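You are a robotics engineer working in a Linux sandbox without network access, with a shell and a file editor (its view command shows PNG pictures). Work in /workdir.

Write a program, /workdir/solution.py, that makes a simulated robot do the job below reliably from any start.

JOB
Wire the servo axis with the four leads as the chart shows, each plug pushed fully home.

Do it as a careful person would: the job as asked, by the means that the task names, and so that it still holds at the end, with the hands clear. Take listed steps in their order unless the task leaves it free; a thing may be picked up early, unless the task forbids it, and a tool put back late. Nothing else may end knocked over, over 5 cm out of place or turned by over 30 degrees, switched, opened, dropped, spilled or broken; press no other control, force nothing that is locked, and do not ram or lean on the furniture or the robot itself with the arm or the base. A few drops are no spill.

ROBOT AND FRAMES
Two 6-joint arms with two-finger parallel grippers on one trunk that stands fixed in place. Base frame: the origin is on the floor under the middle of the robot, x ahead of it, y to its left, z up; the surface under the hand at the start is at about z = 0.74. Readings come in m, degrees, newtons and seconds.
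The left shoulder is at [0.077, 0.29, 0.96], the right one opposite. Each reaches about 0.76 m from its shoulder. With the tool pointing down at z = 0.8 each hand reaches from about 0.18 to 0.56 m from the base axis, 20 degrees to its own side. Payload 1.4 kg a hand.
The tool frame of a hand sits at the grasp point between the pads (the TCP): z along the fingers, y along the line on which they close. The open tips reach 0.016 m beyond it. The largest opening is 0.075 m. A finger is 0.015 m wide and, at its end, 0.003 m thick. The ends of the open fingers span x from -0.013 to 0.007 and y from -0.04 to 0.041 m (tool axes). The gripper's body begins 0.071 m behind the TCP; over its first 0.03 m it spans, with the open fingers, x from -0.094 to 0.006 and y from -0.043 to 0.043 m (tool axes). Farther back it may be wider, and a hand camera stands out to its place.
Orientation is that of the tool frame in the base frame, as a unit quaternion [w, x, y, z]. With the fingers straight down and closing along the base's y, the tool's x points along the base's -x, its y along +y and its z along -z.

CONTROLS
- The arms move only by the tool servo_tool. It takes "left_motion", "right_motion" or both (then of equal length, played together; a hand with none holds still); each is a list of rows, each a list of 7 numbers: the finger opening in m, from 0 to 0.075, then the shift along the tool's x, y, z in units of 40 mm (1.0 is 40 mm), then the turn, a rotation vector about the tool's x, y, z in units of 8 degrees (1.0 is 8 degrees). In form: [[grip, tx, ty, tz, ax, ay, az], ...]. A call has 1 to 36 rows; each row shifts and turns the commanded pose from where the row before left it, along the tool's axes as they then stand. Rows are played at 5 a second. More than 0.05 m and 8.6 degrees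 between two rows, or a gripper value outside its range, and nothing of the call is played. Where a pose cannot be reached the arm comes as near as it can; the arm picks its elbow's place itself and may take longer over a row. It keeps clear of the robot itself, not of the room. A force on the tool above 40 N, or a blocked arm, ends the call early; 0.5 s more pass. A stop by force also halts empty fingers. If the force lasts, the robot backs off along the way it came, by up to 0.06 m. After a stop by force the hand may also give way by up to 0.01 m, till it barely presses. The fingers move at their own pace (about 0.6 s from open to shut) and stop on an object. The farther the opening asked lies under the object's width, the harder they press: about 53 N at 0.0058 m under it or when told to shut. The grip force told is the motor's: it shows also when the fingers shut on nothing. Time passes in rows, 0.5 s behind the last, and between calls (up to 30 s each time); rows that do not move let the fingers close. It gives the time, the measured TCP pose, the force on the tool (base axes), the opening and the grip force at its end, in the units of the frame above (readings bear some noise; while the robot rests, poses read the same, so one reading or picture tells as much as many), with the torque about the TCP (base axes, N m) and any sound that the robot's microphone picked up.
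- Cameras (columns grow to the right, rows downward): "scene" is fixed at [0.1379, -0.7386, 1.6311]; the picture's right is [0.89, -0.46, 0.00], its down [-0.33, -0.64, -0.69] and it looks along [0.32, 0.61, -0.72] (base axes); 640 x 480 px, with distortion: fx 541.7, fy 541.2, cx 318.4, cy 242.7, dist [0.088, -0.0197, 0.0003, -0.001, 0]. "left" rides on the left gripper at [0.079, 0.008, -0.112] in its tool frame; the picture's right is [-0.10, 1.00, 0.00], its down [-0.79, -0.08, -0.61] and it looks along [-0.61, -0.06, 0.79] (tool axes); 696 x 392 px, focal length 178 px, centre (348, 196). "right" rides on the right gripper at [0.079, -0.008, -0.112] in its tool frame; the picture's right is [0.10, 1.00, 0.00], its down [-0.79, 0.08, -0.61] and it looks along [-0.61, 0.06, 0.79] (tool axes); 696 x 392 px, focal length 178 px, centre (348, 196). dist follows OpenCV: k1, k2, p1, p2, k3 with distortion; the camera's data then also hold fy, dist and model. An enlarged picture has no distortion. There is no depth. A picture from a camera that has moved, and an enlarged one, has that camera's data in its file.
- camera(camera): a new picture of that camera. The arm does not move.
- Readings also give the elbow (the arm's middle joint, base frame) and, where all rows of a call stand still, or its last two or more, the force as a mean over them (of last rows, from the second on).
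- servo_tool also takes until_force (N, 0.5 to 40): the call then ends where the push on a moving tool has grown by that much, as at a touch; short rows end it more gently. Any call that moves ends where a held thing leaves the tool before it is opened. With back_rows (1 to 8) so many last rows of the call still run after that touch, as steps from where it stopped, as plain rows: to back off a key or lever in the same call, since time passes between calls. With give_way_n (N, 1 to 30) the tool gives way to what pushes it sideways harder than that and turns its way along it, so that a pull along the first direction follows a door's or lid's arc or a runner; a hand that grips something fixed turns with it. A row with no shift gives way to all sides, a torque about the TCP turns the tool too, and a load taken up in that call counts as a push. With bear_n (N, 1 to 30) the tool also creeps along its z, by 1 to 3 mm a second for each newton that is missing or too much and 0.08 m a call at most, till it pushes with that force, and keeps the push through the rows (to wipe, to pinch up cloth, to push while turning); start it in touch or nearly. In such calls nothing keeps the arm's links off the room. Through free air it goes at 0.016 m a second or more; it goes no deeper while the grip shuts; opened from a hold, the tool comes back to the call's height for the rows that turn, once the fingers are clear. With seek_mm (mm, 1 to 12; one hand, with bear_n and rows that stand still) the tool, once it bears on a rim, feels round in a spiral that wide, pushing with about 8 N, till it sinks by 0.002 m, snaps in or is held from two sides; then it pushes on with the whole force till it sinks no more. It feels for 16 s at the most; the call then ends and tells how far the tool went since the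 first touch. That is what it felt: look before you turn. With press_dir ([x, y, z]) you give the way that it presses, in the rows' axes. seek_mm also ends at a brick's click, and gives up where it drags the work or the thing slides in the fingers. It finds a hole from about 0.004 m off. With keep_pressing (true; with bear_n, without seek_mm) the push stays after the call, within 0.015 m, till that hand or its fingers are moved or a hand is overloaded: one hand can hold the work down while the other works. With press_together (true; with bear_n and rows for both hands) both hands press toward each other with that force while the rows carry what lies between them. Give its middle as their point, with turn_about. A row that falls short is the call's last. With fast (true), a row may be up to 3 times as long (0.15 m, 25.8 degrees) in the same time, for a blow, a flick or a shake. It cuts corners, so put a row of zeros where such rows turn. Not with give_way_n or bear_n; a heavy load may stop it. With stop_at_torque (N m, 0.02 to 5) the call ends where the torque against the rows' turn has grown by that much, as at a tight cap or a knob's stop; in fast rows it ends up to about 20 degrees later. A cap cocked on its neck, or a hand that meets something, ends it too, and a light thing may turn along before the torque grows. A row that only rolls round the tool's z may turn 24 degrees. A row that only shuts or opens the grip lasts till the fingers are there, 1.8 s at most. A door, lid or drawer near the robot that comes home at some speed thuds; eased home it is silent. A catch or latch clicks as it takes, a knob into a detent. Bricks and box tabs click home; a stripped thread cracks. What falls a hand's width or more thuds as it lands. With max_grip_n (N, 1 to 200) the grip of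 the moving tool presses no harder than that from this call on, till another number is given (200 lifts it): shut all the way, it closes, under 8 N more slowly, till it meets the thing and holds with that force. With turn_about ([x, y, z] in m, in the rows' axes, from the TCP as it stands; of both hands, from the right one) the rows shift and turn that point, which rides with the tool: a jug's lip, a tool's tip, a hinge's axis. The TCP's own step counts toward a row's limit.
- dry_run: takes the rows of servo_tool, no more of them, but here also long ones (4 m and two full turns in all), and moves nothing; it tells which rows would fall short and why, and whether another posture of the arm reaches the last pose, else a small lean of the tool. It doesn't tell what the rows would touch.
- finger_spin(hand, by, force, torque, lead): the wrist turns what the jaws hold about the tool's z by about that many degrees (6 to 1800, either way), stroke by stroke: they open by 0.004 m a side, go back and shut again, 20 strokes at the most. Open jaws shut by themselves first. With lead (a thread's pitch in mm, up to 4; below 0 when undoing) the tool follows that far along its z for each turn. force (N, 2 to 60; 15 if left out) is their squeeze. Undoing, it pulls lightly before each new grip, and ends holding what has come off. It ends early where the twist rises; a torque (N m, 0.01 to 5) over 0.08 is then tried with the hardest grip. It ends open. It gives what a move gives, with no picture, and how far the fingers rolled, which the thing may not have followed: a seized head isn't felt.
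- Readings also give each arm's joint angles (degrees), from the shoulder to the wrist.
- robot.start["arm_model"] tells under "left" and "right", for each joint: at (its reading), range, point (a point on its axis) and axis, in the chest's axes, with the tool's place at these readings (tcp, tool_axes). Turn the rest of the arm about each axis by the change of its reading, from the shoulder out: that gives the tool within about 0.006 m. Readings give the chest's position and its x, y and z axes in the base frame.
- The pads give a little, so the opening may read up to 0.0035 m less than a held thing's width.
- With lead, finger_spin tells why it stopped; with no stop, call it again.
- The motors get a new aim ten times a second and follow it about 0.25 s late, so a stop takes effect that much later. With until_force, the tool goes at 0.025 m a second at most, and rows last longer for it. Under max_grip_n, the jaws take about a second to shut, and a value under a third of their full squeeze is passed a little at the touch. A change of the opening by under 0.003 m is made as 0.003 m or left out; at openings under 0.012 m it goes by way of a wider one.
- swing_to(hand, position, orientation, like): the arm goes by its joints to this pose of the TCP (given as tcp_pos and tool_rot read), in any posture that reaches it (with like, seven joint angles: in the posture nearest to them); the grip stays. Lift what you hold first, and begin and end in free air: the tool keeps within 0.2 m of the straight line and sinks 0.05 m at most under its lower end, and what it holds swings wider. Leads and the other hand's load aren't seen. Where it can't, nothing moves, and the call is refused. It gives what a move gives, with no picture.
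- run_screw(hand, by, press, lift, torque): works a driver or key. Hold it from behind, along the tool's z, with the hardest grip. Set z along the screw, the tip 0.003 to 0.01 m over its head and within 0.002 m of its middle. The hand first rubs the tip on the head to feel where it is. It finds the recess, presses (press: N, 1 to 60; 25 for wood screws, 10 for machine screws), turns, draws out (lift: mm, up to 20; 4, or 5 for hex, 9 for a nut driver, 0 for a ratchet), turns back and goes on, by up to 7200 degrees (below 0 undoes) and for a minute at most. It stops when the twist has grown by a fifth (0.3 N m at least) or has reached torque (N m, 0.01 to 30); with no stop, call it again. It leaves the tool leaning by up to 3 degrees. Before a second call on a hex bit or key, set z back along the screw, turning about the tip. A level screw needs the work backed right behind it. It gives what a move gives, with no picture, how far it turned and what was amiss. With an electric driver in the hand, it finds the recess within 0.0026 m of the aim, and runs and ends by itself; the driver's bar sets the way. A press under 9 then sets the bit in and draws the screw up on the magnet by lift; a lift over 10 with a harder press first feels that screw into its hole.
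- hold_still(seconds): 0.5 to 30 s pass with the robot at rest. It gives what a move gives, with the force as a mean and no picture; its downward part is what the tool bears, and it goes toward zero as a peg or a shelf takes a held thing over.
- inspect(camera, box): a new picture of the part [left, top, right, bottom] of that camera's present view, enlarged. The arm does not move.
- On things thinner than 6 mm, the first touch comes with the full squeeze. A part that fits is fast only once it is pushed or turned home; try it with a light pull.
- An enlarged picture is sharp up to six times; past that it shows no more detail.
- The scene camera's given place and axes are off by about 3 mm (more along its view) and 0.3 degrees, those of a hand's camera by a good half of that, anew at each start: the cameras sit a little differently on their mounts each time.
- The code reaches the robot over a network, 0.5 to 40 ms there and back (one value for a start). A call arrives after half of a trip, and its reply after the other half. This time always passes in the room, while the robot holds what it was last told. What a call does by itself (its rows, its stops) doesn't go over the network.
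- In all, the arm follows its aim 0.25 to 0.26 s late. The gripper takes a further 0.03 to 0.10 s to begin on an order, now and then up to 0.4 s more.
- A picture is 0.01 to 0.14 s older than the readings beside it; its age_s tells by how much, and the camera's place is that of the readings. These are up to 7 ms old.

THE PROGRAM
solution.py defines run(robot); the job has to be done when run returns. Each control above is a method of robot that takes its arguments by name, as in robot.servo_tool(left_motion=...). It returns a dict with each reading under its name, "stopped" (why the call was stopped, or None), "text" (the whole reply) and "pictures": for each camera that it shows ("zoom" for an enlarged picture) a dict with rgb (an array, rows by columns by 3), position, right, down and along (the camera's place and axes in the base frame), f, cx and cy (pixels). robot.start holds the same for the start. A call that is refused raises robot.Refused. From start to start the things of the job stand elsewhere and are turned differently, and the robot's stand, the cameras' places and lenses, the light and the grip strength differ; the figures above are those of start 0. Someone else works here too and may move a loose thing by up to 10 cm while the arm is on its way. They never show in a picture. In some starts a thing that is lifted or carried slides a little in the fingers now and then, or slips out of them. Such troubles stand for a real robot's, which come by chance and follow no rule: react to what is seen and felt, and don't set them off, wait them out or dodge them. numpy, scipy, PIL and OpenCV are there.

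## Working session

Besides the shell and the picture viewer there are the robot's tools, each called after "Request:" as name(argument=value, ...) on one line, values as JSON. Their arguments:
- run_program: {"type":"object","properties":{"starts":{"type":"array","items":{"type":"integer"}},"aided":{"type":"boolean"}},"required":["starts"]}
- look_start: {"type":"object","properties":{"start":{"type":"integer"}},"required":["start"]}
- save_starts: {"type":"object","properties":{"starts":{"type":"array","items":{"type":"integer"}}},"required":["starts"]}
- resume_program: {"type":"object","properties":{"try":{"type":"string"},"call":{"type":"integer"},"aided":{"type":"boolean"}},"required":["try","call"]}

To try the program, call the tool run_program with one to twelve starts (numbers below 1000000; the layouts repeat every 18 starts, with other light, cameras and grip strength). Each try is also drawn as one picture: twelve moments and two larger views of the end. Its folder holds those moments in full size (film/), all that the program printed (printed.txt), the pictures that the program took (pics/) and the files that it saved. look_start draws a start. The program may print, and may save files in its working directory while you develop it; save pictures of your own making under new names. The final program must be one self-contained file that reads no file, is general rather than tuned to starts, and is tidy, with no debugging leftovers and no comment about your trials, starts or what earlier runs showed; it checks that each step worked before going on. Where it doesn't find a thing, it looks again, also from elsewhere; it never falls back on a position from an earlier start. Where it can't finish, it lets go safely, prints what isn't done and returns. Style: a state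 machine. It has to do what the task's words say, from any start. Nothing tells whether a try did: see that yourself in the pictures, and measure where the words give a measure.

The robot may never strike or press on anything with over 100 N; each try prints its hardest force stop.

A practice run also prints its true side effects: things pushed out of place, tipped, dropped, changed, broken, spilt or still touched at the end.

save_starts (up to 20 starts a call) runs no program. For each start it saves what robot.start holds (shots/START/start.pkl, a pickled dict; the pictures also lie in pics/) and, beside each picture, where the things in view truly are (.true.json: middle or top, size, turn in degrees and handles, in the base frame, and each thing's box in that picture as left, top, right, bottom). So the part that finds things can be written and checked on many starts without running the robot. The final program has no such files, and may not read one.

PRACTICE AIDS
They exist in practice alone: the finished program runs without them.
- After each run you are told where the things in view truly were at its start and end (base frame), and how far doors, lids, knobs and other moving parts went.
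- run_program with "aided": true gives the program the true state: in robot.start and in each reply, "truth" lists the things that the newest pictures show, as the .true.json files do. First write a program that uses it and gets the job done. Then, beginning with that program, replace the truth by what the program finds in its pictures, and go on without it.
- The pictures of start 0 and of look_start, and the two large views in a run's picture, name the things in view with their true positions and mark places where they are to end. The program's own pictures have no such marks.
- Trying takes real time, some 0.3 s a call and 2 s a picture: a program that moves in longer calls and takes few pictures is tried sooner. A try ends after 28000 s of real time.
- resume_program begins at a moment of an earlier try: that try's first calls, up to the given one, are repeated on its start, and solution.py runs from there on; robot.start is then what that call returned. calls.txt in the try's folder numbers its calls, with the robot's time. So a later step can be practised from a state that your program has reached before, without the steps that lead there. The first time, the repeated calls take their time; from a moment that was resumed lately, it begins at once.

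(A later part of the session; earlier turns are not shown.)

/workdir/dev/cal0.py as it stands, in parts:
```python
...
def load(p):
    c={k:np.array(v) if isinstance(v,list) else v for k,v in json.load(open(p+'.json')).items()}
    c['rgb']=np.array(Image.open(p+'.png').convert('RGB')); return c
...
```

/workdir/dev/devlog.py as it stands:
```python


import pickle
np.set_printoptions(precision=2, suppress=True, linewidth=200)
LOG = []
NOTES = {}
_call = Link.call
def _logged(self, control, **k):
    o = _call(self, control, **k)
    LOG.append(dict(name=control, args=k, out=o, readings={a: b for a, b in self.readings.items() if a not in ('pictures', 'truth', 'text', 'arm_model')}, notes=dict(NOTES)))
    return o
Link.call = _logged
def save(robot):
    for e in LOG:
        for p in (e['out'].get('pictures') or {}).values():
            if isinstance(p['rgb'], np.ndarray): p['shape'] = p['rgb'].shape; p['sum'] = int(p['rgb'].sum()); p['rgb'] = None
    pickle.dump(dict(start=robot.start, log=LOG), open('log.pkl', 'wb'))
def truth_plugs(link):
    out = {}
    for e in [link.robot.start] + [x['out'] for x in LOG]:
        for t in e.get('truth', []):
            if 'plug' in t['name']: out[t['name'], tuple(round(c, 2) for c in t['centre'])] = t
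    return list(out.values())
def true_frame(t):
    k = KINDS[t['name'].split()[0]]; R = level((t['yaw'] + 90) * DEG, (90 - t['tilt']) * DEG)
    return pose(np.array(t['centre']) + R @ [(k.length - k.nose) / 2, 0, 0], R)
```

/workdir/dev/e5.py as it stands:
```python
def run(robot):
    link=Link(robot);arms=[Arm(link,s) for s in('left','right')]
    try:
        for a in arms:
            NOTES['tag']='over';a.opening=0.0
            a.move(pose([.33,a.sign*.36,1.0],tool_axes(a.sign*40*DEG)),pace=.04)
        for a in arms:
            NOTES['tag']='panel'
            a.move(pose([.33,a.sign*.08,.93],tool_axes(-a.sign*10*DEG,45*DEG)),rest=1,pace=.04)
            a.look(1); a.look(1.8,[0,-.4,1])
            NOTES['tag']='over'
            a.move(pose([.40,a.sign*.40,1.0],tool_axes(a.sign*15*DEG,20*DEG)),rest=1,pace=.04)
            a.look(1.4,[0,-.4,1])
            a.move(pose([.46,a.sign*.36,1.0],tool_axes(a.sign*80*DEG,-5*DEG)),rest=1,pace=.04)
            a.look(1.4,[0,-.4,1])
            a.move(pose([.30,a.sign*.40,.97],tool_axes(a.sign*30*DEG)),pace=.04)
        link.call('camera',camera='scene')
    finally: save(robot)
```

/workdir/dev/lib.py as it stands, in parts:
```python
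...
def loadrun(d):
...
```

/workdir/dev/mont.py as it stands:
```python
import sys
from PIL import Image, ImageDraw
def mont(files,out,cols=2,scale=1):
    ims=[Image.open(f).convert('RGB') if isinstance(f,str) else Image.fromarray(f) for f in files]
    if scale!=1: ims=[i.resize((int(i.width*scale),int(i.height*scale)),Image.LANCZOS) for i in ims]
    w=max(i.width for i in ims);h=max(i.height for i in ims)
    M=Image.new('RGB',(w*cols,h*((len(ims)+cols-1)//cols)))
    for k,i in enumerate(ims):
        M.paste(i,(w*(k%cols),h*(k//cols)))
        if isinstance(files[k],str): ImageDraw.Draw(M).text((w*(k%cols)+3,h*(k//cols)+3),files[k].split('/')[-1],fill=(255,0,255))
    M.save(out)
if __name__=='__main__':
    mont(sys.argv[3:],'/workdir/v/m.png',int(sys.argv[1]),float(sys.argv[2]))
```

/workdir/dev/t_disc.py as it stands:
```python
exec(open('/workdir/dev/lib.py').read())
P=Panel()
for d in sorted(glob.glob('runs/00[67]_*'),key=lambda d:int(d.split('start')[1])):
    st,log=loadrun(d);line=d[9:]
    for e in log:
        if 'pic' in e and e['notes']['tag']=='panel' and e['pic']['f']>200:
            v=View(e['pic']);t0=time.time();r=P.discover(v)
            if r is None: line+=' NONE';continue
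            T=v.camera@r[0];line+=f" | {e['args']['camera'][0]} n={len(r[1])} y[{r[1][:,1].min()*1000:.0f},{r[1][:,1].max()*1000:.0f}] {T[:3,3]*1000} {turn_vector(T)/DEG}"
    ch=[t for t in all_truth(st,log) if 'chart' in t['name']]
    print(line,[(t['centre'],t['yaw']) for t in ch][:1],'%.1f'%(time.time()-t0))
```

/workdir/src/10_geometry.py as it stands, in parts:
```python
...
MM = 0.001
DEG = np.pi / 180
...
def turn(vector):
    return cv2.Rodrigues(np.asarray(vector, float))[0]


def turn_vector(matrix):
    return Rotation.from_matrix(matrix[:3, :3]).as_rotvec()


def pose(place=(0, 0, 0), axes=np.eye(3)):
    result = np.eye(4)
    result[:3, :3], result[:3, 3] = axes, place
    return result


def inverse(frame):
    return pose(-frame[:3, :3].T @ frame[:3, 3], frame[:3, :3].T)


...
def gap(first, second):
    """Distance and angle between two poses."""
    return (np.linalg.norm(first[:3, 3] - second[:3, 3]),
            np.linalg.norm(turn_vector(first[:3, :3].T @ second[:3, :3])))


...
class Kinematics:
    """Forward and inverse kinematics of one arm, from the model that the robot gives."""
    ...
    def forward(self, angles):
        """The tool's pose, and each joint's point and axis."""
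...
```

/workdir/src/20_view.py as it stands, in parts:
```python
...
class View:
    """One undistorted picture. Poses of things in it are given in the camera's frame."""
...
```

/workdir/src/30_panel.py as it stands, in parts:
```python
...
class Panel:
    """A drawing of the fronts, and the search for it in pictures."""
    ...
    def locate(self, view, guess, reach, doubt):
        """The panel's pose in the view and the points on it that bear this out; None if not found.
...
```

Request:
run_program(starts=[9,10,11,12,13,14,15,16,17], aided=true)

```text
start 9: the program ran to its end; ended at 23 s after 19 calls; force stops 0; side effects: none; picture: runs/007_start9/film.png
truly, at the start (base frame, m): red power lead middle [0.601, 0.341, 0.744]; red plug middle [0.532, 0.429, 0.748], turned 14.0 degrees; red plug middle [0.619, 0.451, 0.748], turned 14.0 degrees; green network lead middle [0.412, 0.292, 0.743]; green plug middle [0.323, 0.362, 0.747], turned 28.0 degrees; green plug middle [0.402, 0.405, 0.747], turned 28.0 degrees; yellow encoder lead middle [0.376, -0.241, 0.743]; yellow plug middle [0.365, -0.352, 0.747], turned -162.0 degrees; yellow plug middle [0.451, -0.324, 0.747], turned -162.0 degrees; orange motor lead middle [0.565, -0.348, 0.745]; orange plug middle [0.54, -0.457, 0.75], turned -169.0 degrees; orange plug middle [0.628, -0.441, 0.75], turned -170.0 degrees
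truly, at the end (base frame, m): red power lead middle [0.601, 0.341, 0.744]; red plug middle [0.532, 0.429, 0.748], turned 14.0 degrees; red plug middle [0.619, 0.451, 0.748], turned 14.0 degrees; green network lead middle [0.412, 0.292, 0.743]; green plug middle [0.323, 0.362, 0.747], turned 28.0 degrees; green plug middle [0.402, 0.405, 0.747], turned 28.0 degrees; yellow encoder lead middle [0.376, -0.241, 0.743]; yellow plug middle [0.365, -0.352, 0.747], turned -162.0 degrees; yellow plug middle [0.451, -0.324, 0.747], turned -162.0 degrees; orange motor lead middle [0.565, -0.348, 0.745]; orange plug middle [0.54, -0.457, 0.75], turned -169.0 degrees; orange plug middle [0.628, -0.441, 0.75], turned -170.0 degrees

start 10: the program ran to its end; ended at 23 s after 19 calls; force stops 0; side effects: none; picture: runs/007_start10/film.png
truly, at the start (base frame, m): red power lead middle [0.5, 0.399, 0.744]; red plug middle [0.512, 0.51, 0.748], turned -30.0 degrees; red plug middle [0.59, 0.465, 0.748], turned -30.0 degrees; green network lead middle [0.317, 0.257, 0.743]; green plug middle [0.292, 0.367, 0.747], turned -10.0 degrees; green plug middle [0.38, 0.351, 0.747], turned -10.0 degrees; yellow encoder lead middle [0.416, -0.233, 0.743]; yellow plug middle [0.393, -0.342, 0.747], turned -168.0 degrees; yellow plug middle [0.481, -0.324, 0.747], turned -168.0 degrees; orange motor lead middle [0.54, -0.354, 0.745]; orange plug middle [0.515, -0.467, 0.75], turned -166.0 degrees; orange plug middle [0.603, -0.445, 0.75], turned -166.0 degrees
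truly, at the end (base frame, m): red power lead middle [0.5, 0.399, 0.744]; red plug middle [0.512, 0.51, 0.748], turned -30.0 degrees; red plug middle [0.59, 0.465, 0.748], turned -30.0 degrees; green network lead middle [0.317, 0.257, 0.743]; green plug middle [0.292, 0.367, 0.747], turned -10.0 degrees; green plug middle [0.38, 0.351, 0.747], turned -10.0 degrees; yellow encoder lead middle [0.416, -0.233, 0.743]; yellow plug middle [0.393, -0.342, 0.747], turned -168.0 degrees; yellow plug middle [0.481, -0.324, 0.747], turned -168.0 degrees; orange motor lead middle [0.54, -0.354, 0.745]; orange plug middle [0.515, -0.467, 0.75], turned -166.0 degrees; orange plug middle [0.603, -0.445, 0.75], turned -166.0 degrees

start 11: the program ran to its end; ended at 23 s after 19 calls; force stops 0; side effects: none; picture: runs/007_start11/film.png
truly, at the start (base frame, m): red plug middle [0.646, 0.46, 0.748], turned -31.0 degrees; green network lead middle [0.379, 0.282, 0.743]; green plug middle [0.328, 0.384, 0.747], turned 3.0 degrees; green plug middle [0.418, 0.389, 0.747], turned 3.0 degrees; yellow encoder lead middle [0.429, -0.33, 0.743]; yellow plug middle [0.371, -0.426, 0.747], turned 173.0 degrees; yellow plug middle [0.46, -0.437, 0.747], turned 173.0 degrees; orange motor lead middle [0.567, -0.295, 0.75]; orange plug middle [0.551, -0.362, 0.75], turned -158.0 degrees; orange plug middle [0.634, -0.328, 0.75], turned -157.0 degrees
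truly, at the end (base frame, m): red power lead middle [0.632, 0.349, 0.744]; red plug middle [0.646, 0.46, 0.748], turned -31.0 degrees; green network lead middle [0.379, 0.282, 0.743]; green plug middle [0.328, 0.384, 0.747], turned 3.0 degrees; green plug middle [0.418, 0.389, 0.747], turned 3.0 degrees; yellow encoder lead middle [0.429, -0.33, 0.743]; yellow plug middle [0.371, -0.426, 0.747], turned 173.0 degrees; yellow plug middle [0.46, -0.437, 0.747], turned 173.0 degrees; orange motor lead middle [0.567, -0.295, 0.75]; orange plug middle [0.551, -0.362, 0.75], turned -158.0 degrees; orange plug middle [0.634, -0.328, 0.75], turned -157.0 degrees

start 12: the program ran to its end; ended at 23 s after 19 calls; force stops 0; side effects: none; picture: runs/007_start12/film.png
truly, at the start (base frame, m): red power lead middle [0.58, 0.269, 0.744]; red plug middle [0.544, 0.352, 0.748], turned 10.0 degrees; red plug middle [0.633, 0.367, 0.748], turned 10.0 degrees; green network lead middle [0.386, 0.233, 0.743]; green plug middle [0.338, 0.336, 0.747], turned 1.0 degrees; green plug middle [0.428, 0.338, 0.747], turned 2.0 degrees; yellow encoder lead middle [0.567, -0.419, 0.743]; yellow plug middle [0.47, -0.473, 0.747], turned 143.0 degrees; yellow plug middle [0.542, -0.527, 0.747], turned 143.0 degrees; orange motor lead middle [0.664, -0.387, 0.745]; orange plug middle [0.632, -0.492, 0.75], turned -177.0 degrees; orange plug middle [0.722, -0.487, 0.75], turned -177.0 degrees
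truly, at the end (base frame, m): red power lead middle [0.58, 0.269, 0.744]; red plug middle [0.544, 0.352, 0.748], turned 10.0 degrees; red plug middle [0.633, 0.367, 0.748], turned 10.0 degrees; green network lead middle [0.386, 0.233, 0.743]; green plug middle [0.338, 0.336, 0.747], turned 1.0 degrees; green plug middle [0.428, 0.338, 0.747], turned 2.0 degrees; yellow encoder lead middle [0.567, -0.419, 0.743]; yellow plug middle [0.47, -0.473, 0.747], turned 143.0 degrees; yellow plug middle [0.542, -0.527, 0.747], turned 143.0 degrees; orange motor lead middle [0.664, -0.387, 0.745]; orange plug middle [0.632, -0.492, 0.75], turned -177.0 degrees; orange plug middle [0.722, -0.487, 0.75], turned -177.0 degrees

start 13: the program ran to its end; ended at 23 s after 19 calls; force stops 0; side effects: none; picture: runs/007_start13/film.png
truly, at the start (base frame, m): red power lead middle [0.615, 0.282, 0.744]; red plug middle [0.59, 0.391, 0.748], turned -10.0 degrees; red plug middle [0.678, 0.375, 0.748], turned -10.0 degrees; green network lead middle [0.432, 0.124, 0.743]; green plug middle [0.371, 0.214, 0.747], turned 15.0 degrees; green plug middle [0.458, 0.238, 0.747], turned 15.0 degrees; yellow encoder lead middle [0.408, -0.369, 0.743]; yellow plug middle [0.403, -0.48, 0.747], turned -159.0 degrees; yellow plug middle [0.487, -0.447, 0.747], turned -159.0 degrees; orange motor lead middle [0.575, -0.342, 0.745]; orange plug middle [0.557, -0.396, 0.75], turned -172.0 degrees; orange plug middle [0.646, -0.383, 0.75], turned -173.0 degrees
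truly, at the end (base frame, m): red power lead middle [0.615, 0.282, 0.744]; red plug middle [0.59, 0.391, 0.748], turned -10.0 degrees; red plug middle [0.678, 0.375, 0.748], turned -10.0 degrees; green network lead middle [0.432, 0.124, 0.743]; green plug middle [0.371, 0.214, 0.747], turned 15.0 degrees; green plug middle [0.458, 0.238, 0.747], turned 15.0 degrees; yellow encoder lead middle [0.408, -0.369, 0.743]; yellow plug middle [0.403, -0.48, 0.747], turned -159.0 degrees; yellow plug middle [0.487, -0.447, 0.747], turned -159.0 degrees; orange motor lead middle [0.575, -0.342, 0.745]; orange plug middle [0.557, -0.396, 0.75], turned -172.0 degrees; orange plug middle [0.646, -0.383, 0.75], turned -173.0 degrees

start 14: the program ran to its end; ended at 23 s after 19 calls; force stops 0; side effects: none; picture: runs/007_start14/film.png
truly, at the start (base frame, m): red power lead middle [0.624, 0.253, 0.754]; red plug middle [0.522, 0.308, 0.748], turned 30.0 degrees; red plug middle [0.6, 0.353, 0.748], turned 30.0 degrees; green network lead middle [0.524, 0.321, 0.743]; green plug middle [0.477, 0.424, 0.747], turned 1.0 degrees; green plug middle [0.567, 0.426, 0.747], turned 1.0 degrees; yellow encoder lead middle [0.539, -0.427, 0.743]; yellow plug middle [0.462, -0.508, 0.747], turned 160.0 degrees; yellow plug middle [0.546, -0.539, 0.747], turned 160.0 degrees; orange motor lead middle [0.577, -0.315, 0.745]; orange plug middle [0.551, -0.408, 0.75], turned -166.0 degrees; orange plug middle [0.638, -0.386, 0.75], turned -166.0 degrees
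truly, at the end (base frame, m): red power lead middle [0.624, 0.253, 0.754]; red plug middle [0.522, 0.308, 0.748], turned 30.0 degrees; red plug middle [0.6, 0.353, 0.748], turned 30.0 degrees; green network lead middle [0.524, 0.321, 0.743]; green plug middle [0.477, 0.424, 0.747], turned 1.0 degrees; green plug middle [0.567, 0.426, 0.747], turned 1.0 degrees; yellow encoder lead middle [0.539, -0.427, 0.743]; yellow plug middle [0.462, -0.508, 0.747], turned 160.0 degrees; yellow plug middle [0.546, -0.539, 0.747], turned 160.0 degrees; orange motor lead middle [0.577, -0.315, 0.745]; orange plug middle [0.551, -0.408, 0.75], turned -166.0 degrees; orange plug middle [0.638, -0.386, 0.75], turned -166.0 degrees

start 15: the program ran to its end; ended at 22 s after 19 calls; force stops 0; side effects: none; picture: runs/007_start15/film.png
truly, at the start (base frame, m): red plug middle [0.601, 0.37, 0.748], turned -18.0 degrees; red plug middle [0.687, 0.342, 0.748], turned -18.0 degrees; green network lead middle [0.379, 0.235, 0.743]; green plug middle [0.298, 0.315, 0.747], turned 22.0 degrees; green plug middle [0.382, 0.348, 0.747], turned 22.0 degrees; yellow encoder lead middle [0.457, -0.404, 0.743]; yellow plug middle [0.425, -0.51, 0.747], turned -173.0 degrees; yellow plug middle [0.514, -0.5, 0.747], turned -173.0 degrees; orange motor lead middle [0.576, -0.313, 0.749]; orange plug middle [0.563, -0.411, 0.75], turned -150.0 degrees; orange plug middle [0.641, -0.366, 0.75], turned -150.0 degrees
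truly, at the end (base frame, m): red plug middle [0.687, 0.342, 0.748], turned -18.0 degrees; green network lead middle [0.379, 0.235, 0.743]; green plug middle [0.298, 0.315, 0.747], turned 22.0 degrees; green plug middle [0.382, 0.348, 0.747], turned 22.0 degrees; yellow encoder lead middle [0.457, -0.404, 0.743]; yellow plug middle [0.425, -0.51, 0.747], turned -173.0 degrees; yellow plug middle [0.514, -0.5, 0.747], turned -173.0 degrees; orange motor lead middle [0.576, -0.313, 0.749]; orange plug middle [0.563, -0.411, 0.75], turned -150.0 degrees; orange plug middle [0.641, -0.366, 0.75], turned -150.0 degrees

start 16: the program ran to its end; ended at 22 s after 19 calls; force stops 0; side effects: none; picture: runs/007_start16/film.png
truly, at the start (base frame, m): red power lead middle [0.594, 0.279, 0.744]; red plug middle [0.58, 0.376, 0.748], turned -4.0 degrees; red plug middle [0.67, 0.369, 0.748], turned -4.0 degrees; green network lead middle [0.398, 0.282, 0.743]; green plug middle [0.32, 0.365, 0.747], turned 20.0 degrees; green plug middle [0.405, 0.395, 0.747], turned 20.0 degrees; yellow encoder lead middle [0.374, -0.347, 0.743]; yellow plug middle [0.349, -0.455, 0.747], turned -170.0 degrees; yellow plug middle [0.437, -0.439, 0.747], turned -170.0 degrees; orange motor lead middle [0.641, -0.337, 0.745]; orange plug middle [0.555, -0.411, 0.75], turned 155.0 degrees; orange plug middle [0.637, -0.449, 0.75], turned 154.0 degrees
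truly, at the end (base frame, m): red power lead middle [0.594, 0.279, 0.744]; red plug middle [0.58, 0.376, 0.748], turned -4.0 degrees; red plug middle [0.67, 0.369, 0.748], turned -4.0 degrees; green network lead middle [0.398, 0.282, 0.743]; green plug middle [0.32, 0.365, 0.747], turned 20.0 degrees; green plug middle [0.405, 0.395, 0.747], turned 20.0 degrees; yellow encoder lead middle [0.374, -0.347, 0.743]; yellow plug middle [0.349, -0.455, 0.747], turned -170.0 degrees; yellow plug middle [0.437, -0.439, 0.747], turned -170.0 degrees; orange motor lead middle [0.641, -0.337, 0.745]; orange plug middle [0.555, -0.411, 0.75], turned 155.0 degrees; orange plug middle [0.637, -0.449, 0.75], turned 154.0 degrees

start 17: the program ran to its end; ended at 23 s after 19 calls; force stops 0; side effects: none; picture: runs/007_start17/film.png
truly, at the start (base frame, m): red power lead middle [0.688, 0.246, 0.744]; red plug middle [0.643, 0.341, 0.748], turned 0.0 degrees; red plug middle [0.733, 0.34, 0.748], turned 0.0 degrees; green network lead middle [0.53, 0.194, 0.743]; green plug middle [0.442, 0.266, 0.747], turned 27.0 degrees; green plug middle [0.521, 0.307, 0.747], turned 27.0 degrees; yellow encoder lead middle [0.431, -0.379, 0.743]; yellow plug middle [0.35, -0.455, 0.747], turned 157.0 degrees; yellow plug middle [0.432, -0.49, 0.747], turned 157.0 degrees; orange motor lead middle [0.635, -0.411, 0.745]; orange plug middle [0.681, -0.481, 0.75], turned -142.0 degrees; orange plug middle [0.752, -0.425, 0.75], turned -142.0 degrees
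truly, at the end (base frame, m): red power lead middle [0.688, 0.246, 0.744]; red plug middle [0.643, 0.341, 0.748], turned 0.0 degrees; red plug middle [0.733, 0.34, 0.748], turned 0.0 degrees; green network lead middle [0.53, 0.194, 0.743]; green plug middle [0.442, 0.266, 0.747], turned 27.0 degrees; green plug middle [0.521, 0.307, 0.747], turned 27.0 degrees; yellow encoder lead middle [0.431, -0.379, 0.743]; yellow plug middle [0.35, -0.455, 0.747], turned 157.0 degrees; yellow plug middle [0.432, -0.49, 0.747], turned 157.0 degrees; orange motor lead middle [0.635, -0.411, 0.745]; orange plug middle [0.681, -0.481, 0.75], turned -142.0 degrees; orange plug middle [0.752, -0.425, 0.75], turned -142.0 degrees
```

```bash
cd /workdir; python3 dev/t_disc.py | tail -9
```

```text
start9 | l n=81 y[-210,308] [479.75 -64.98 756.54] [ 5.28  1.23 -2.05] | r n=77 y[-210,308] [480.69 -61.54 794.94] [ 3.21 -1.45  0.15] [] 0.8
start10 | l n=82 y[-210,308] [480.74 -30.25 774.79] [ 1.11  0.8  -1.01] | r n=80 y[-210,308] [483.49 -30.12 775.81] [ 0.27  1.12 -0.94] [([0.772, 0.103, 0.873], -102.0)] 0.8
start11 | l n=82 y[-210,308] [475.06 -93.34 785.78] [ 0.29 -0.41 -2.64] | r n=82 y[-210,308] [476.68 -73.86 785.29] [ 2.04  0.07 -1.56] [([0.752, -0.023, 0.873], -105.0)] 0.8
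start12 | l n=82 y[-210,308] [473.35 -94.28 785.89] [-2.35  1.35 -0.  ] | r n=81 y[-210,308] [481.74 -79.98 777.62] [ 2.07  0.88 -2.88] [] 0.8
start13 | l n=59 y[-176,308] [ 475.59 -123.49  762.89] [-0.23  3.92  0.29] | r n=77 y[-199,308] [ 479.14 -124.66  779.68] [ 3.67  0.95 -2.69] [] 0.9
start14 | l n=78 y[-210,308] [487.03 -84.84 787.06] [-0.4  -0.37  0.39] | r n=77 y[-210,308] [481.97 -78.51 783.95] [-0.3  -0.43  0.18] [([0.748, 0.036, 0.873], -95.0)] 0.9
start15 | l n=82 y[-210,308] [ 477.64 -103.39  804.55] [-2.18 -2.22 -1.26] | r n=80 y[-210,308] [485.3  -65.4  793.81] [ 2.86 -1.82 -1.96] [([0.741, -0.074, 0.873], -81.0)] 0.8
start16 | l n=82 y[-210,308] [478.51 -82.39 778.54] [-0.57  1.53  0.08] | r n=82 y[-210,308] [478.03 -56.13 798.56] [ 1.97 -2.31  2.  ] [([0.766, -0.124, 0.873], -81.0)] 0.8
start17 | l n=69 y[-207,308] [ 534.57 -161.48  746.22] [2.16 3.77 1.45] | r n=75 y[-192,308] [ 532.04 -165.58  784.04] [ 2.79 -0.42  0.15] [] 0.8
```

```bash
cd /workdir; cat > dev/t_err.py <<'EOF'
exec(open('/workdir/dev/lib.py').read())
from scipy.optimize import least_squares
P=Panel();st=pickle.load(open('shots/11/start.pkl','rb'))
K={h:Kinematics(st['arm_model'][h],pose(st['chest position'])) for h in('left','right')}
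D={'left':[],'right':[]}
def add(h,pic,rd):
    v=View(pic);r=P.locate(v,inverse(v.camera)@pose([.483,-.0645,.785]),30,5)
    if r is None or len(r[1])<14: return
    w,x,y,z=rd[h+'_tool_rot'];tool=pose(rd[h+'_tcp_pos'],Rotation.from_quat([x,y,z,w]).as_matrix())
    D[h].append((np.radians(rd[h+'_joint angles'])[K[h].used],tool,v.camera,r[0],r[1].mean(0)))
for r in ('002','003','004'):
    for n,t,k,o,_ in pickle.load(open(f'runs/{r}_start11/log.pkl','rb')):
        if 'left_tcp_pos' in o: rd=o
        if n=='inspect' and k['camera']!='scene': add(k['camera'],o['pictures']['zoom'],rd)
for e in loadrun('runs/007_start11')[1]:
    if 'pic' in e and e['args']['camera']!='scene': add(e['args']['camera'],e['pic'],e['readings'])
for h in D:
    k=K[h];print(h,len(D[h]),'fk err',max(gap(k.forward(q)[0],tool)[0] for q,tool,*_ in D[h]))
    for mode in ('const','tool','joint','joint+grav','all'):
        def f(x):
            out=[]
            Tp=pose(np.array([.483,-.0645,.785])+x[:3]*MM,turn(x[3:6]*DEG))
            for q,tool,cam,seen,c in D[h]:
                T0,pts,ax=k.forward(q)
                tau=np.cross(T0[:3,3]-.13*T0[:3,2]-pts,[0,0,-1]);tau=np.sum(tau*ax,1)/.3
                d=(x[6:12]*('joint' in mode or mode=='all')+x[18:24]*tau*('grav' in mode or mode=='all'))*DEG
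                big=mode in('tool','all')
                T=k.forward(q+d)[0]@inverse(T0)@tool@pose(x[12:15]*MM*(5 if big else 1),turn(x[15:18]*DEG*(20 if big else 1)))@inverse(tool)@cam
                E=inverse(Tp@pose(c))@T@seen@pose(c);out.append(np.r_[E[:3,3]/MM,turn_vector(E)/DEG*2])
            return np.r_[np.ravel(out),x[:3]/10,x[3:6]*(.1 if mode=='const' else 1),x[6:12]/3,x[12:15]/2,x[15:18]/.2,x[18:24]/3]
        x=least_squares(f,np.zeros(24)).x;r=f(x)[:6*len(D[h])].reshape(-1,6)/[1,1,1,2,2,2]
        print(mode,'rms',r.std(0),'panel',x[:6],'dq',x[6:12],'m',x[12:18],'g',x[18:])
EOF
python3 dev/t_err.py
```

```text
left 23 fk err 0.0007056428144828483
const rms [0.82 1.84 2.2  0.44 0.64 0.23] panel [ -7.94 -25.36   2.28  -0.33  -1.22  -0.54] dq [ 0.  0. -0.  0. -0.  0.] m [ 6.13 -4.45 -0.99 -0.73 -0.33 -1.67] g [0. 0. 0. 0. 0. 0.]
tool rms [1.02 1.4  2.25 0.42 0.52 0.2 ] panel [ -6.7  -24.98   2.02  -0.65  -1.42  -0.16] dq [-0. -0.  0.  0.  0. -0.] m [ 1.59 -0.76 -0.17 -0.05 -0.03 -0.12] g [0. 0. 0. 0. 0. 0.]
joint rms [0.82 1.02 0.56 0.14 0.12 0.15] panel [  2.65 -15.19  -0.63  -0.01   0.01   0.84] dq [-1.    0.89 -1.51  2.08  1.27  2.75] m [ 3.81 -1.98 -0.22  0.23 -0.01  0.01] g [0. 0. 0. 0. 0. 0.]
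joint+grav rms [0.73 0.89 0.63 0.14 0.11 0.15] panel [  2.77 -15.53  -3.64  -0.08   0.19   0.86] dq [-0.99  1.79 -1.54  1.78  1.12  2.87] m [ 4.47 -1.39  0.36  0.13 -0.06  0.  ] g [-0.   -0.43 -0.09  0.6   1.97  0.06]
all rms [0.71 0.87 0.56 0.15 0.11 0.15] panel [  2.77 -15.42  -5.46  -0.08   0.12   0.86] dq [-0.96  1.92 -1.52  1.62  1.35  1.61] m [ 1.21 -0.55  0.17  0.02 -0.   -0.06] g [-0.   -0.48 -0.04  0.44  2.43  0.07]
right 20 fk err 0.0006605544781823388
const rms [0.86 1.03 1.42 0.4  0.34 0.19] panel [-4.66 -9.58 -2.89  1.09 -0.05 -0.05] dq [ 0. -0. -0. -0.  0.  0.] m [ 2.34 -1.67  4.66 -0.48  0.   -1.33] g [0. 0. 0. 0. 0. 0.]
tool rms [0.7  1.06 1.34 0.36 0.29 0.15] panel [-4.54 -8.85 -3.    0.87 -0.24  0.25] dq [ 0.  0.  0. -0.  0.  0.] m [ 0.44 -0.17  0.99 -0.03 -0.01 -0.09] g [0. 0. 0. 0. 0. 0.]
joint rms [0.81 1.01 0.97 0.12 0.22 0.14] panel [-4.25 -7.43 -8.79  0.26  0.75  0.38] dq [-0.04  1.55 -0.96  0.4  -0.68 -2.08] m [-0.05  0.45  4.48 -0.07 -0.13 -0.01] g [0. 0. 0. 0. 0. 0.]
joint+grav rms [0.68 0.95 0.88 0.14 0.22 0.15] panel [ -4.44  -7.29 -10.97   0.32   0.86   0.36] dq [-0.    2.74 -0.93  0.24 -0.76 -2.03] m [ 0.44 -0.12  4.37 -0.01 -0.14 -0.01] g [ 0.   -0.78 -0.16 -0.32 -1.36  0.1 ]
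all rms [0.62 0.95 0.88 0.15 0.24 0.15] panel [ -3.66  -7.17 -11.46   0.33   0.76   0.38] dq [-0.02  2.77 -0.97  0.2  -0.78 -0.9 ] m [ 0.14 -0.2   1.04 -0.   -0.01 -0.06] g [ 0.   -0.82 -0.13 -0.01 -0.27  0.09]
```

```bash
cd /workdir && ls -la && ls src dev runs | head -100
```

```text
total 72
drwxr-xr-x  9 agent agent  4096 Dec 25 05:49 .
drwxr-xr-x 22 root  root   4096 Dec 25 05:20 ..
drwxr-xr-x  2 agent agent  4096 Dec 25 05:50 dev
drwxr-xr-x  2 agent agent  4096 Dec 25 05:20 pics
drwxr-xr-x 24 agent agent  4096 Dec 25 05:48 runs
drwxr-xr-x 20 agent agent  4096 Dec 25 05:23 shots
-rw-r--r--  1 agent agent 30352 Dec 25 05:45 solution.py
drwxr-xr-x  2 agent agent  4096 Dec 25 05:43 src
drwxr-xr-x  3 agent agent  4096 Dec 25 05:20 start0
drwxr-xr-x  2 agent agent  4096 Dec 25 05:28 v
dev:
base.py
cal0.py
cal1.py
cal2.py
cal3.py
cal4.py
cal5.py
cal6.py
cal7.py
devlog.py
e1.py
e2.py
e3.py
e4.py
e5.py
face_ba.pkl
face_ba2.pkl
face_poses.pkl
face_socks.pkl
lib.py
mont.py
reach.py
row.npy
t_disc.py
t_err.py
t_panel.py
t_panel2.py
t_plug0.py

runs:
002_start11
003_start11
004_start11
005_start1
006_start0
006_start1
006_start2
006_start3
006_start4
006_start5
006_start6
006_start7
006_start8
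007_start10
007_start11
007_start12
007_start13
007_start14
007_start15
007_start16
007_start17
007_start9

src:
10_geometry.py
20_view.py
30_panel.py
40_plug.py
50_arm.py
```

```bash
cd /workdir && cat src/10_geometry.py src/20_view.py
```

```text
import cv2
import numpy as np
from PIL import Image, ImageDraw, ImageFont
from scipy.spatial import ConvexHull
from scipy.spatial.transform import Rotation

MM = 0.001
DEG = np.pi / 180
TABLE_Z = 0.74


# ---------------------------------------------------------------- geometry

def turn(vector):
    return cv2.Rodrigues(np.asarray(vector, float))[0]


def turn_vector(matrix):
    return Rotation.from_matrix(matrix[:3, :3]).as_rotvec()


def pose(place=(0, 0, 0), axes=np.eye(3)):
    result = np.eye(4)
    result[:3, :3], result[:3, 3] = axes, place
    return result


def inverse(frame):
    return pose(-frame[:3, :3].T @ frame[:3, 3], frame[:3, :3].T)


def carry(frame, points):
    return np.asarray(points, float) @ frame[:3, :3].T + frame[:3, 3]


def level(heading, pitch=0.0, roll=0.0):
    """Axes with x along the heading, raised by pitch and rolled about itself."""
    return turn([0, 0, heading]) @ turn([0, -pitch, 0]) @ turn([roll, 0, 0])


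def heading_of(frame):
    return np.arctan2(frame[1, 0], frame[0, 0])


def wrap(angle):
    return (angle + np.pi) % (2 * np.pi) - np.pi


def tool_axes(heading, tilt=0.0, lean=0.0):
    """Fingers down, tilted toward the heading and leaning sideways; the camera is behind them."""
    return level(heading, 0, lean) @ turn([0, -tilt, 0]) @ np.diag([-1.0, 1.0, -1.0])


def gap(first, second):
    """Distance and angle between two poses."""
    return (np.linalg.norm(first[:3, 3] - second[:3, 3]),
            np.linalg.norm(turn_vector(first[:3, :3].T @ second[:3, :3])))


def blend(first, second, share):
    spin = turn_vector(first[:3, :3].T @ second[:3, :3])
    return pose(first[:3, 3] + share * (second[:3, 3] - first[:3, 3]), first[:3, :3] @ turn(share * spin))


class Kinematics:
    """Forward and inverse kinematics of one arm, from the model that the robot gives."""

    def __init__(self, model, chest):
        self.used = [i for i, (low, high) in enumerate(model["range"]) if high > low]
        self.zero = np.radians(model["at"])[self.used]
        self.low, self.high = np.radians(model["range"])[self.used].T
        self.points = carry(chest, model["point"])[self.used]
        axes = np.array(model["axis"])[self.used] @ chest[:3, :3].T
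        self.axes = axes / np.linalg.norm(axes, axis=1, keepdims=True)
        tool = Rotation.from_matrix(np.array(model["tool_axes"]).T).as_matrix()
        self.tool = chest @ pose(model["tcp"], tool)

    def forward(self, angles):
        """The tool's pose, and each joint's point and axis."""
        frame, points, axes = np.eye(4), [], []
        for point, axis, change in zip(self.points, self.axes, angles - self.zero):
            points.append(frame[:3, :3] @ point + frame[:3, 3])
            axes.append(frame[:3, :3] @ axis)
            spin = turn(axis * change)
            frame = frame @ pose(point - spin @ point, spin)
        return frame @ self.tool, np.array(points), np.array(axes)

    def solve(self, target, angles):
        """Joint angles for the tool pose, starting from the given ones, or None."""
        for _ in range(30):
            tool, points, axes = self.forward(angles)
            error = np.r_[target[:3, 3] - tool[:3, 3],
                          0.2 * cv2.Rodrigues(target[:3, :3] @ tool[:3, :3].T)[0].ravel()]
            if np.linalg.norm(error) < 0.3 * MM:
                return angles
            jacobian = np.c_[np.cross(axes, tool[:3, 3] - points), 0.2 * axes].T
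            step = np.linalg.solve(jacobian.T @ jacobian + 1e-4 * np.eye(len(angles)), jacobian.T @ error)
            angles = np.clip(angles + step * min(1.0, 0.4 / np.abs(step).max()), self.low, self.high)
        return None

    def margin(self, angles):
        """How far the posture is from the nearest joint stop or from a stretched elbow."""
        return min(np.min(angles - self.low), np.min(self.high - angles), angles[2] - 15 * DEG)


# ---------------------------------------------------------------- pictures and pose fitting

class View:
    """One undistorted picture. Poses of things in it are given in the camera's frame."""

    def __init__(self, picture, balance=np.ones(3)):
        self.rgb = picture["rgb"].astype(np.float32) * balance.astype(np.float32)
        self.f = picture["f"]
        self.centre = np.array([picture["cx"], picture["cy"]]) - 0.5
        self.size = np.array(self.rgb.shape[1::-1])
        axes = np.c_[picture["right"], picture["down"], picture["along"]]
        self.camera = pose(picture["position"], Rotation.from_matrix(axes).as_matrix())
        self.grey = cv2.cvtColor(self.rgb, cv2.COLOR_RGB2GRAY)

    def pixels(self, frame, points):
        seen = carry(frame, points)
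        return self.f * seen[..., :2] / np.maximum(seen[..., 2:], 0.01) + self.centre

    def holds(self, pixels, border=0):
        return np.all((pixels >= border) & (pixels <= self.size - 1 - border), axis=-1)

    def ray(self, pixel):
        flat = (np.asarray(pixel) - self.centre) / self.f
        return np.concatenate([flat, np.ones_like(flat[..., :1])], axis=-1)

    def on_level(self, pixels, height):
        """Where the pixels' rays meet the level plane at that height, in the base frame."""
        rays = self.ray(pixels) @ self.camera[:3, :3].T
        return self.camera[:3, 3] + rays * (height - self.camera[2, 3]) / np.minimum(rays[..., 2:], -0.02)


def sample(image, pixels):
    pixels = pixels.astype(np.float32)
    return cv2.remap(image, pixels[..., 0], pixels[..., 1], cv2.INTER_LINEAR, borderMode=cv2.BORDER_REPLICATE)


def peak_shift(before, at, after):
    """Where the parabola through three values peaks, from the middle one."""
    return np.clip(0.5 * (before - after) / np.minimum(before + after - 2 * at, -1e-9), -0.5, 0.5)


def fit_pose(view, frame, points, targets, normals, weights, scale, prior):
    """Move the frame till its points meet the targets along the normals; outliers count little.

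    prior is (pose, six standard deviations along and about that pose's axes). Gives the frame
    and the points' misses in pixels.
    """
    expected, spread = prior
    for _ in range(8):
        seen = carry(frame, points)
        miss = np.sum(normals * (view.pixels(frame, points) - targets), axis=1)
        slope = np.c_[normals, -np.sum(normals * seen[:, :2], axis=1) / seen[:, 2]]
        slope = slope * (view.f / seen[:, 2:]) @ expected[:3, :3]
        arms = points @ (expected[:3, :3].T @ frame[:3, :3]).T
        jacobian = np.c_[slope, np.cross(arms, slope)]
        trust = weights / (scale ** 2 + miss ** 2) / (1 + (miss / (3 * scale)) ** 2)
        offset = inverse(expected) @ frame
        drift = np.r_[offset[:3, 3], turn_vector(offset)]
        step = -np.linalg.solve(jacobian.T @ (jacobian * trust[:, None]) + np.diag(spread ** -2.0),
                                jacobian.T @ (trust * miss) + drift / spread ** 2)
        frame = expected @ pose(offset[:3, 3] + step[:3], turn(step[3:]) @ offset[:3, :3])
    return frame, np.sum(normals * (view.pixels(frame, points) - targets), axis=1)


def spread_of(millimetres, degrees):
    return np.r_[np.broadcast_to(millimetres, 3) * MM, np.broadcast_to(degrees, 3) * DEG]
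```

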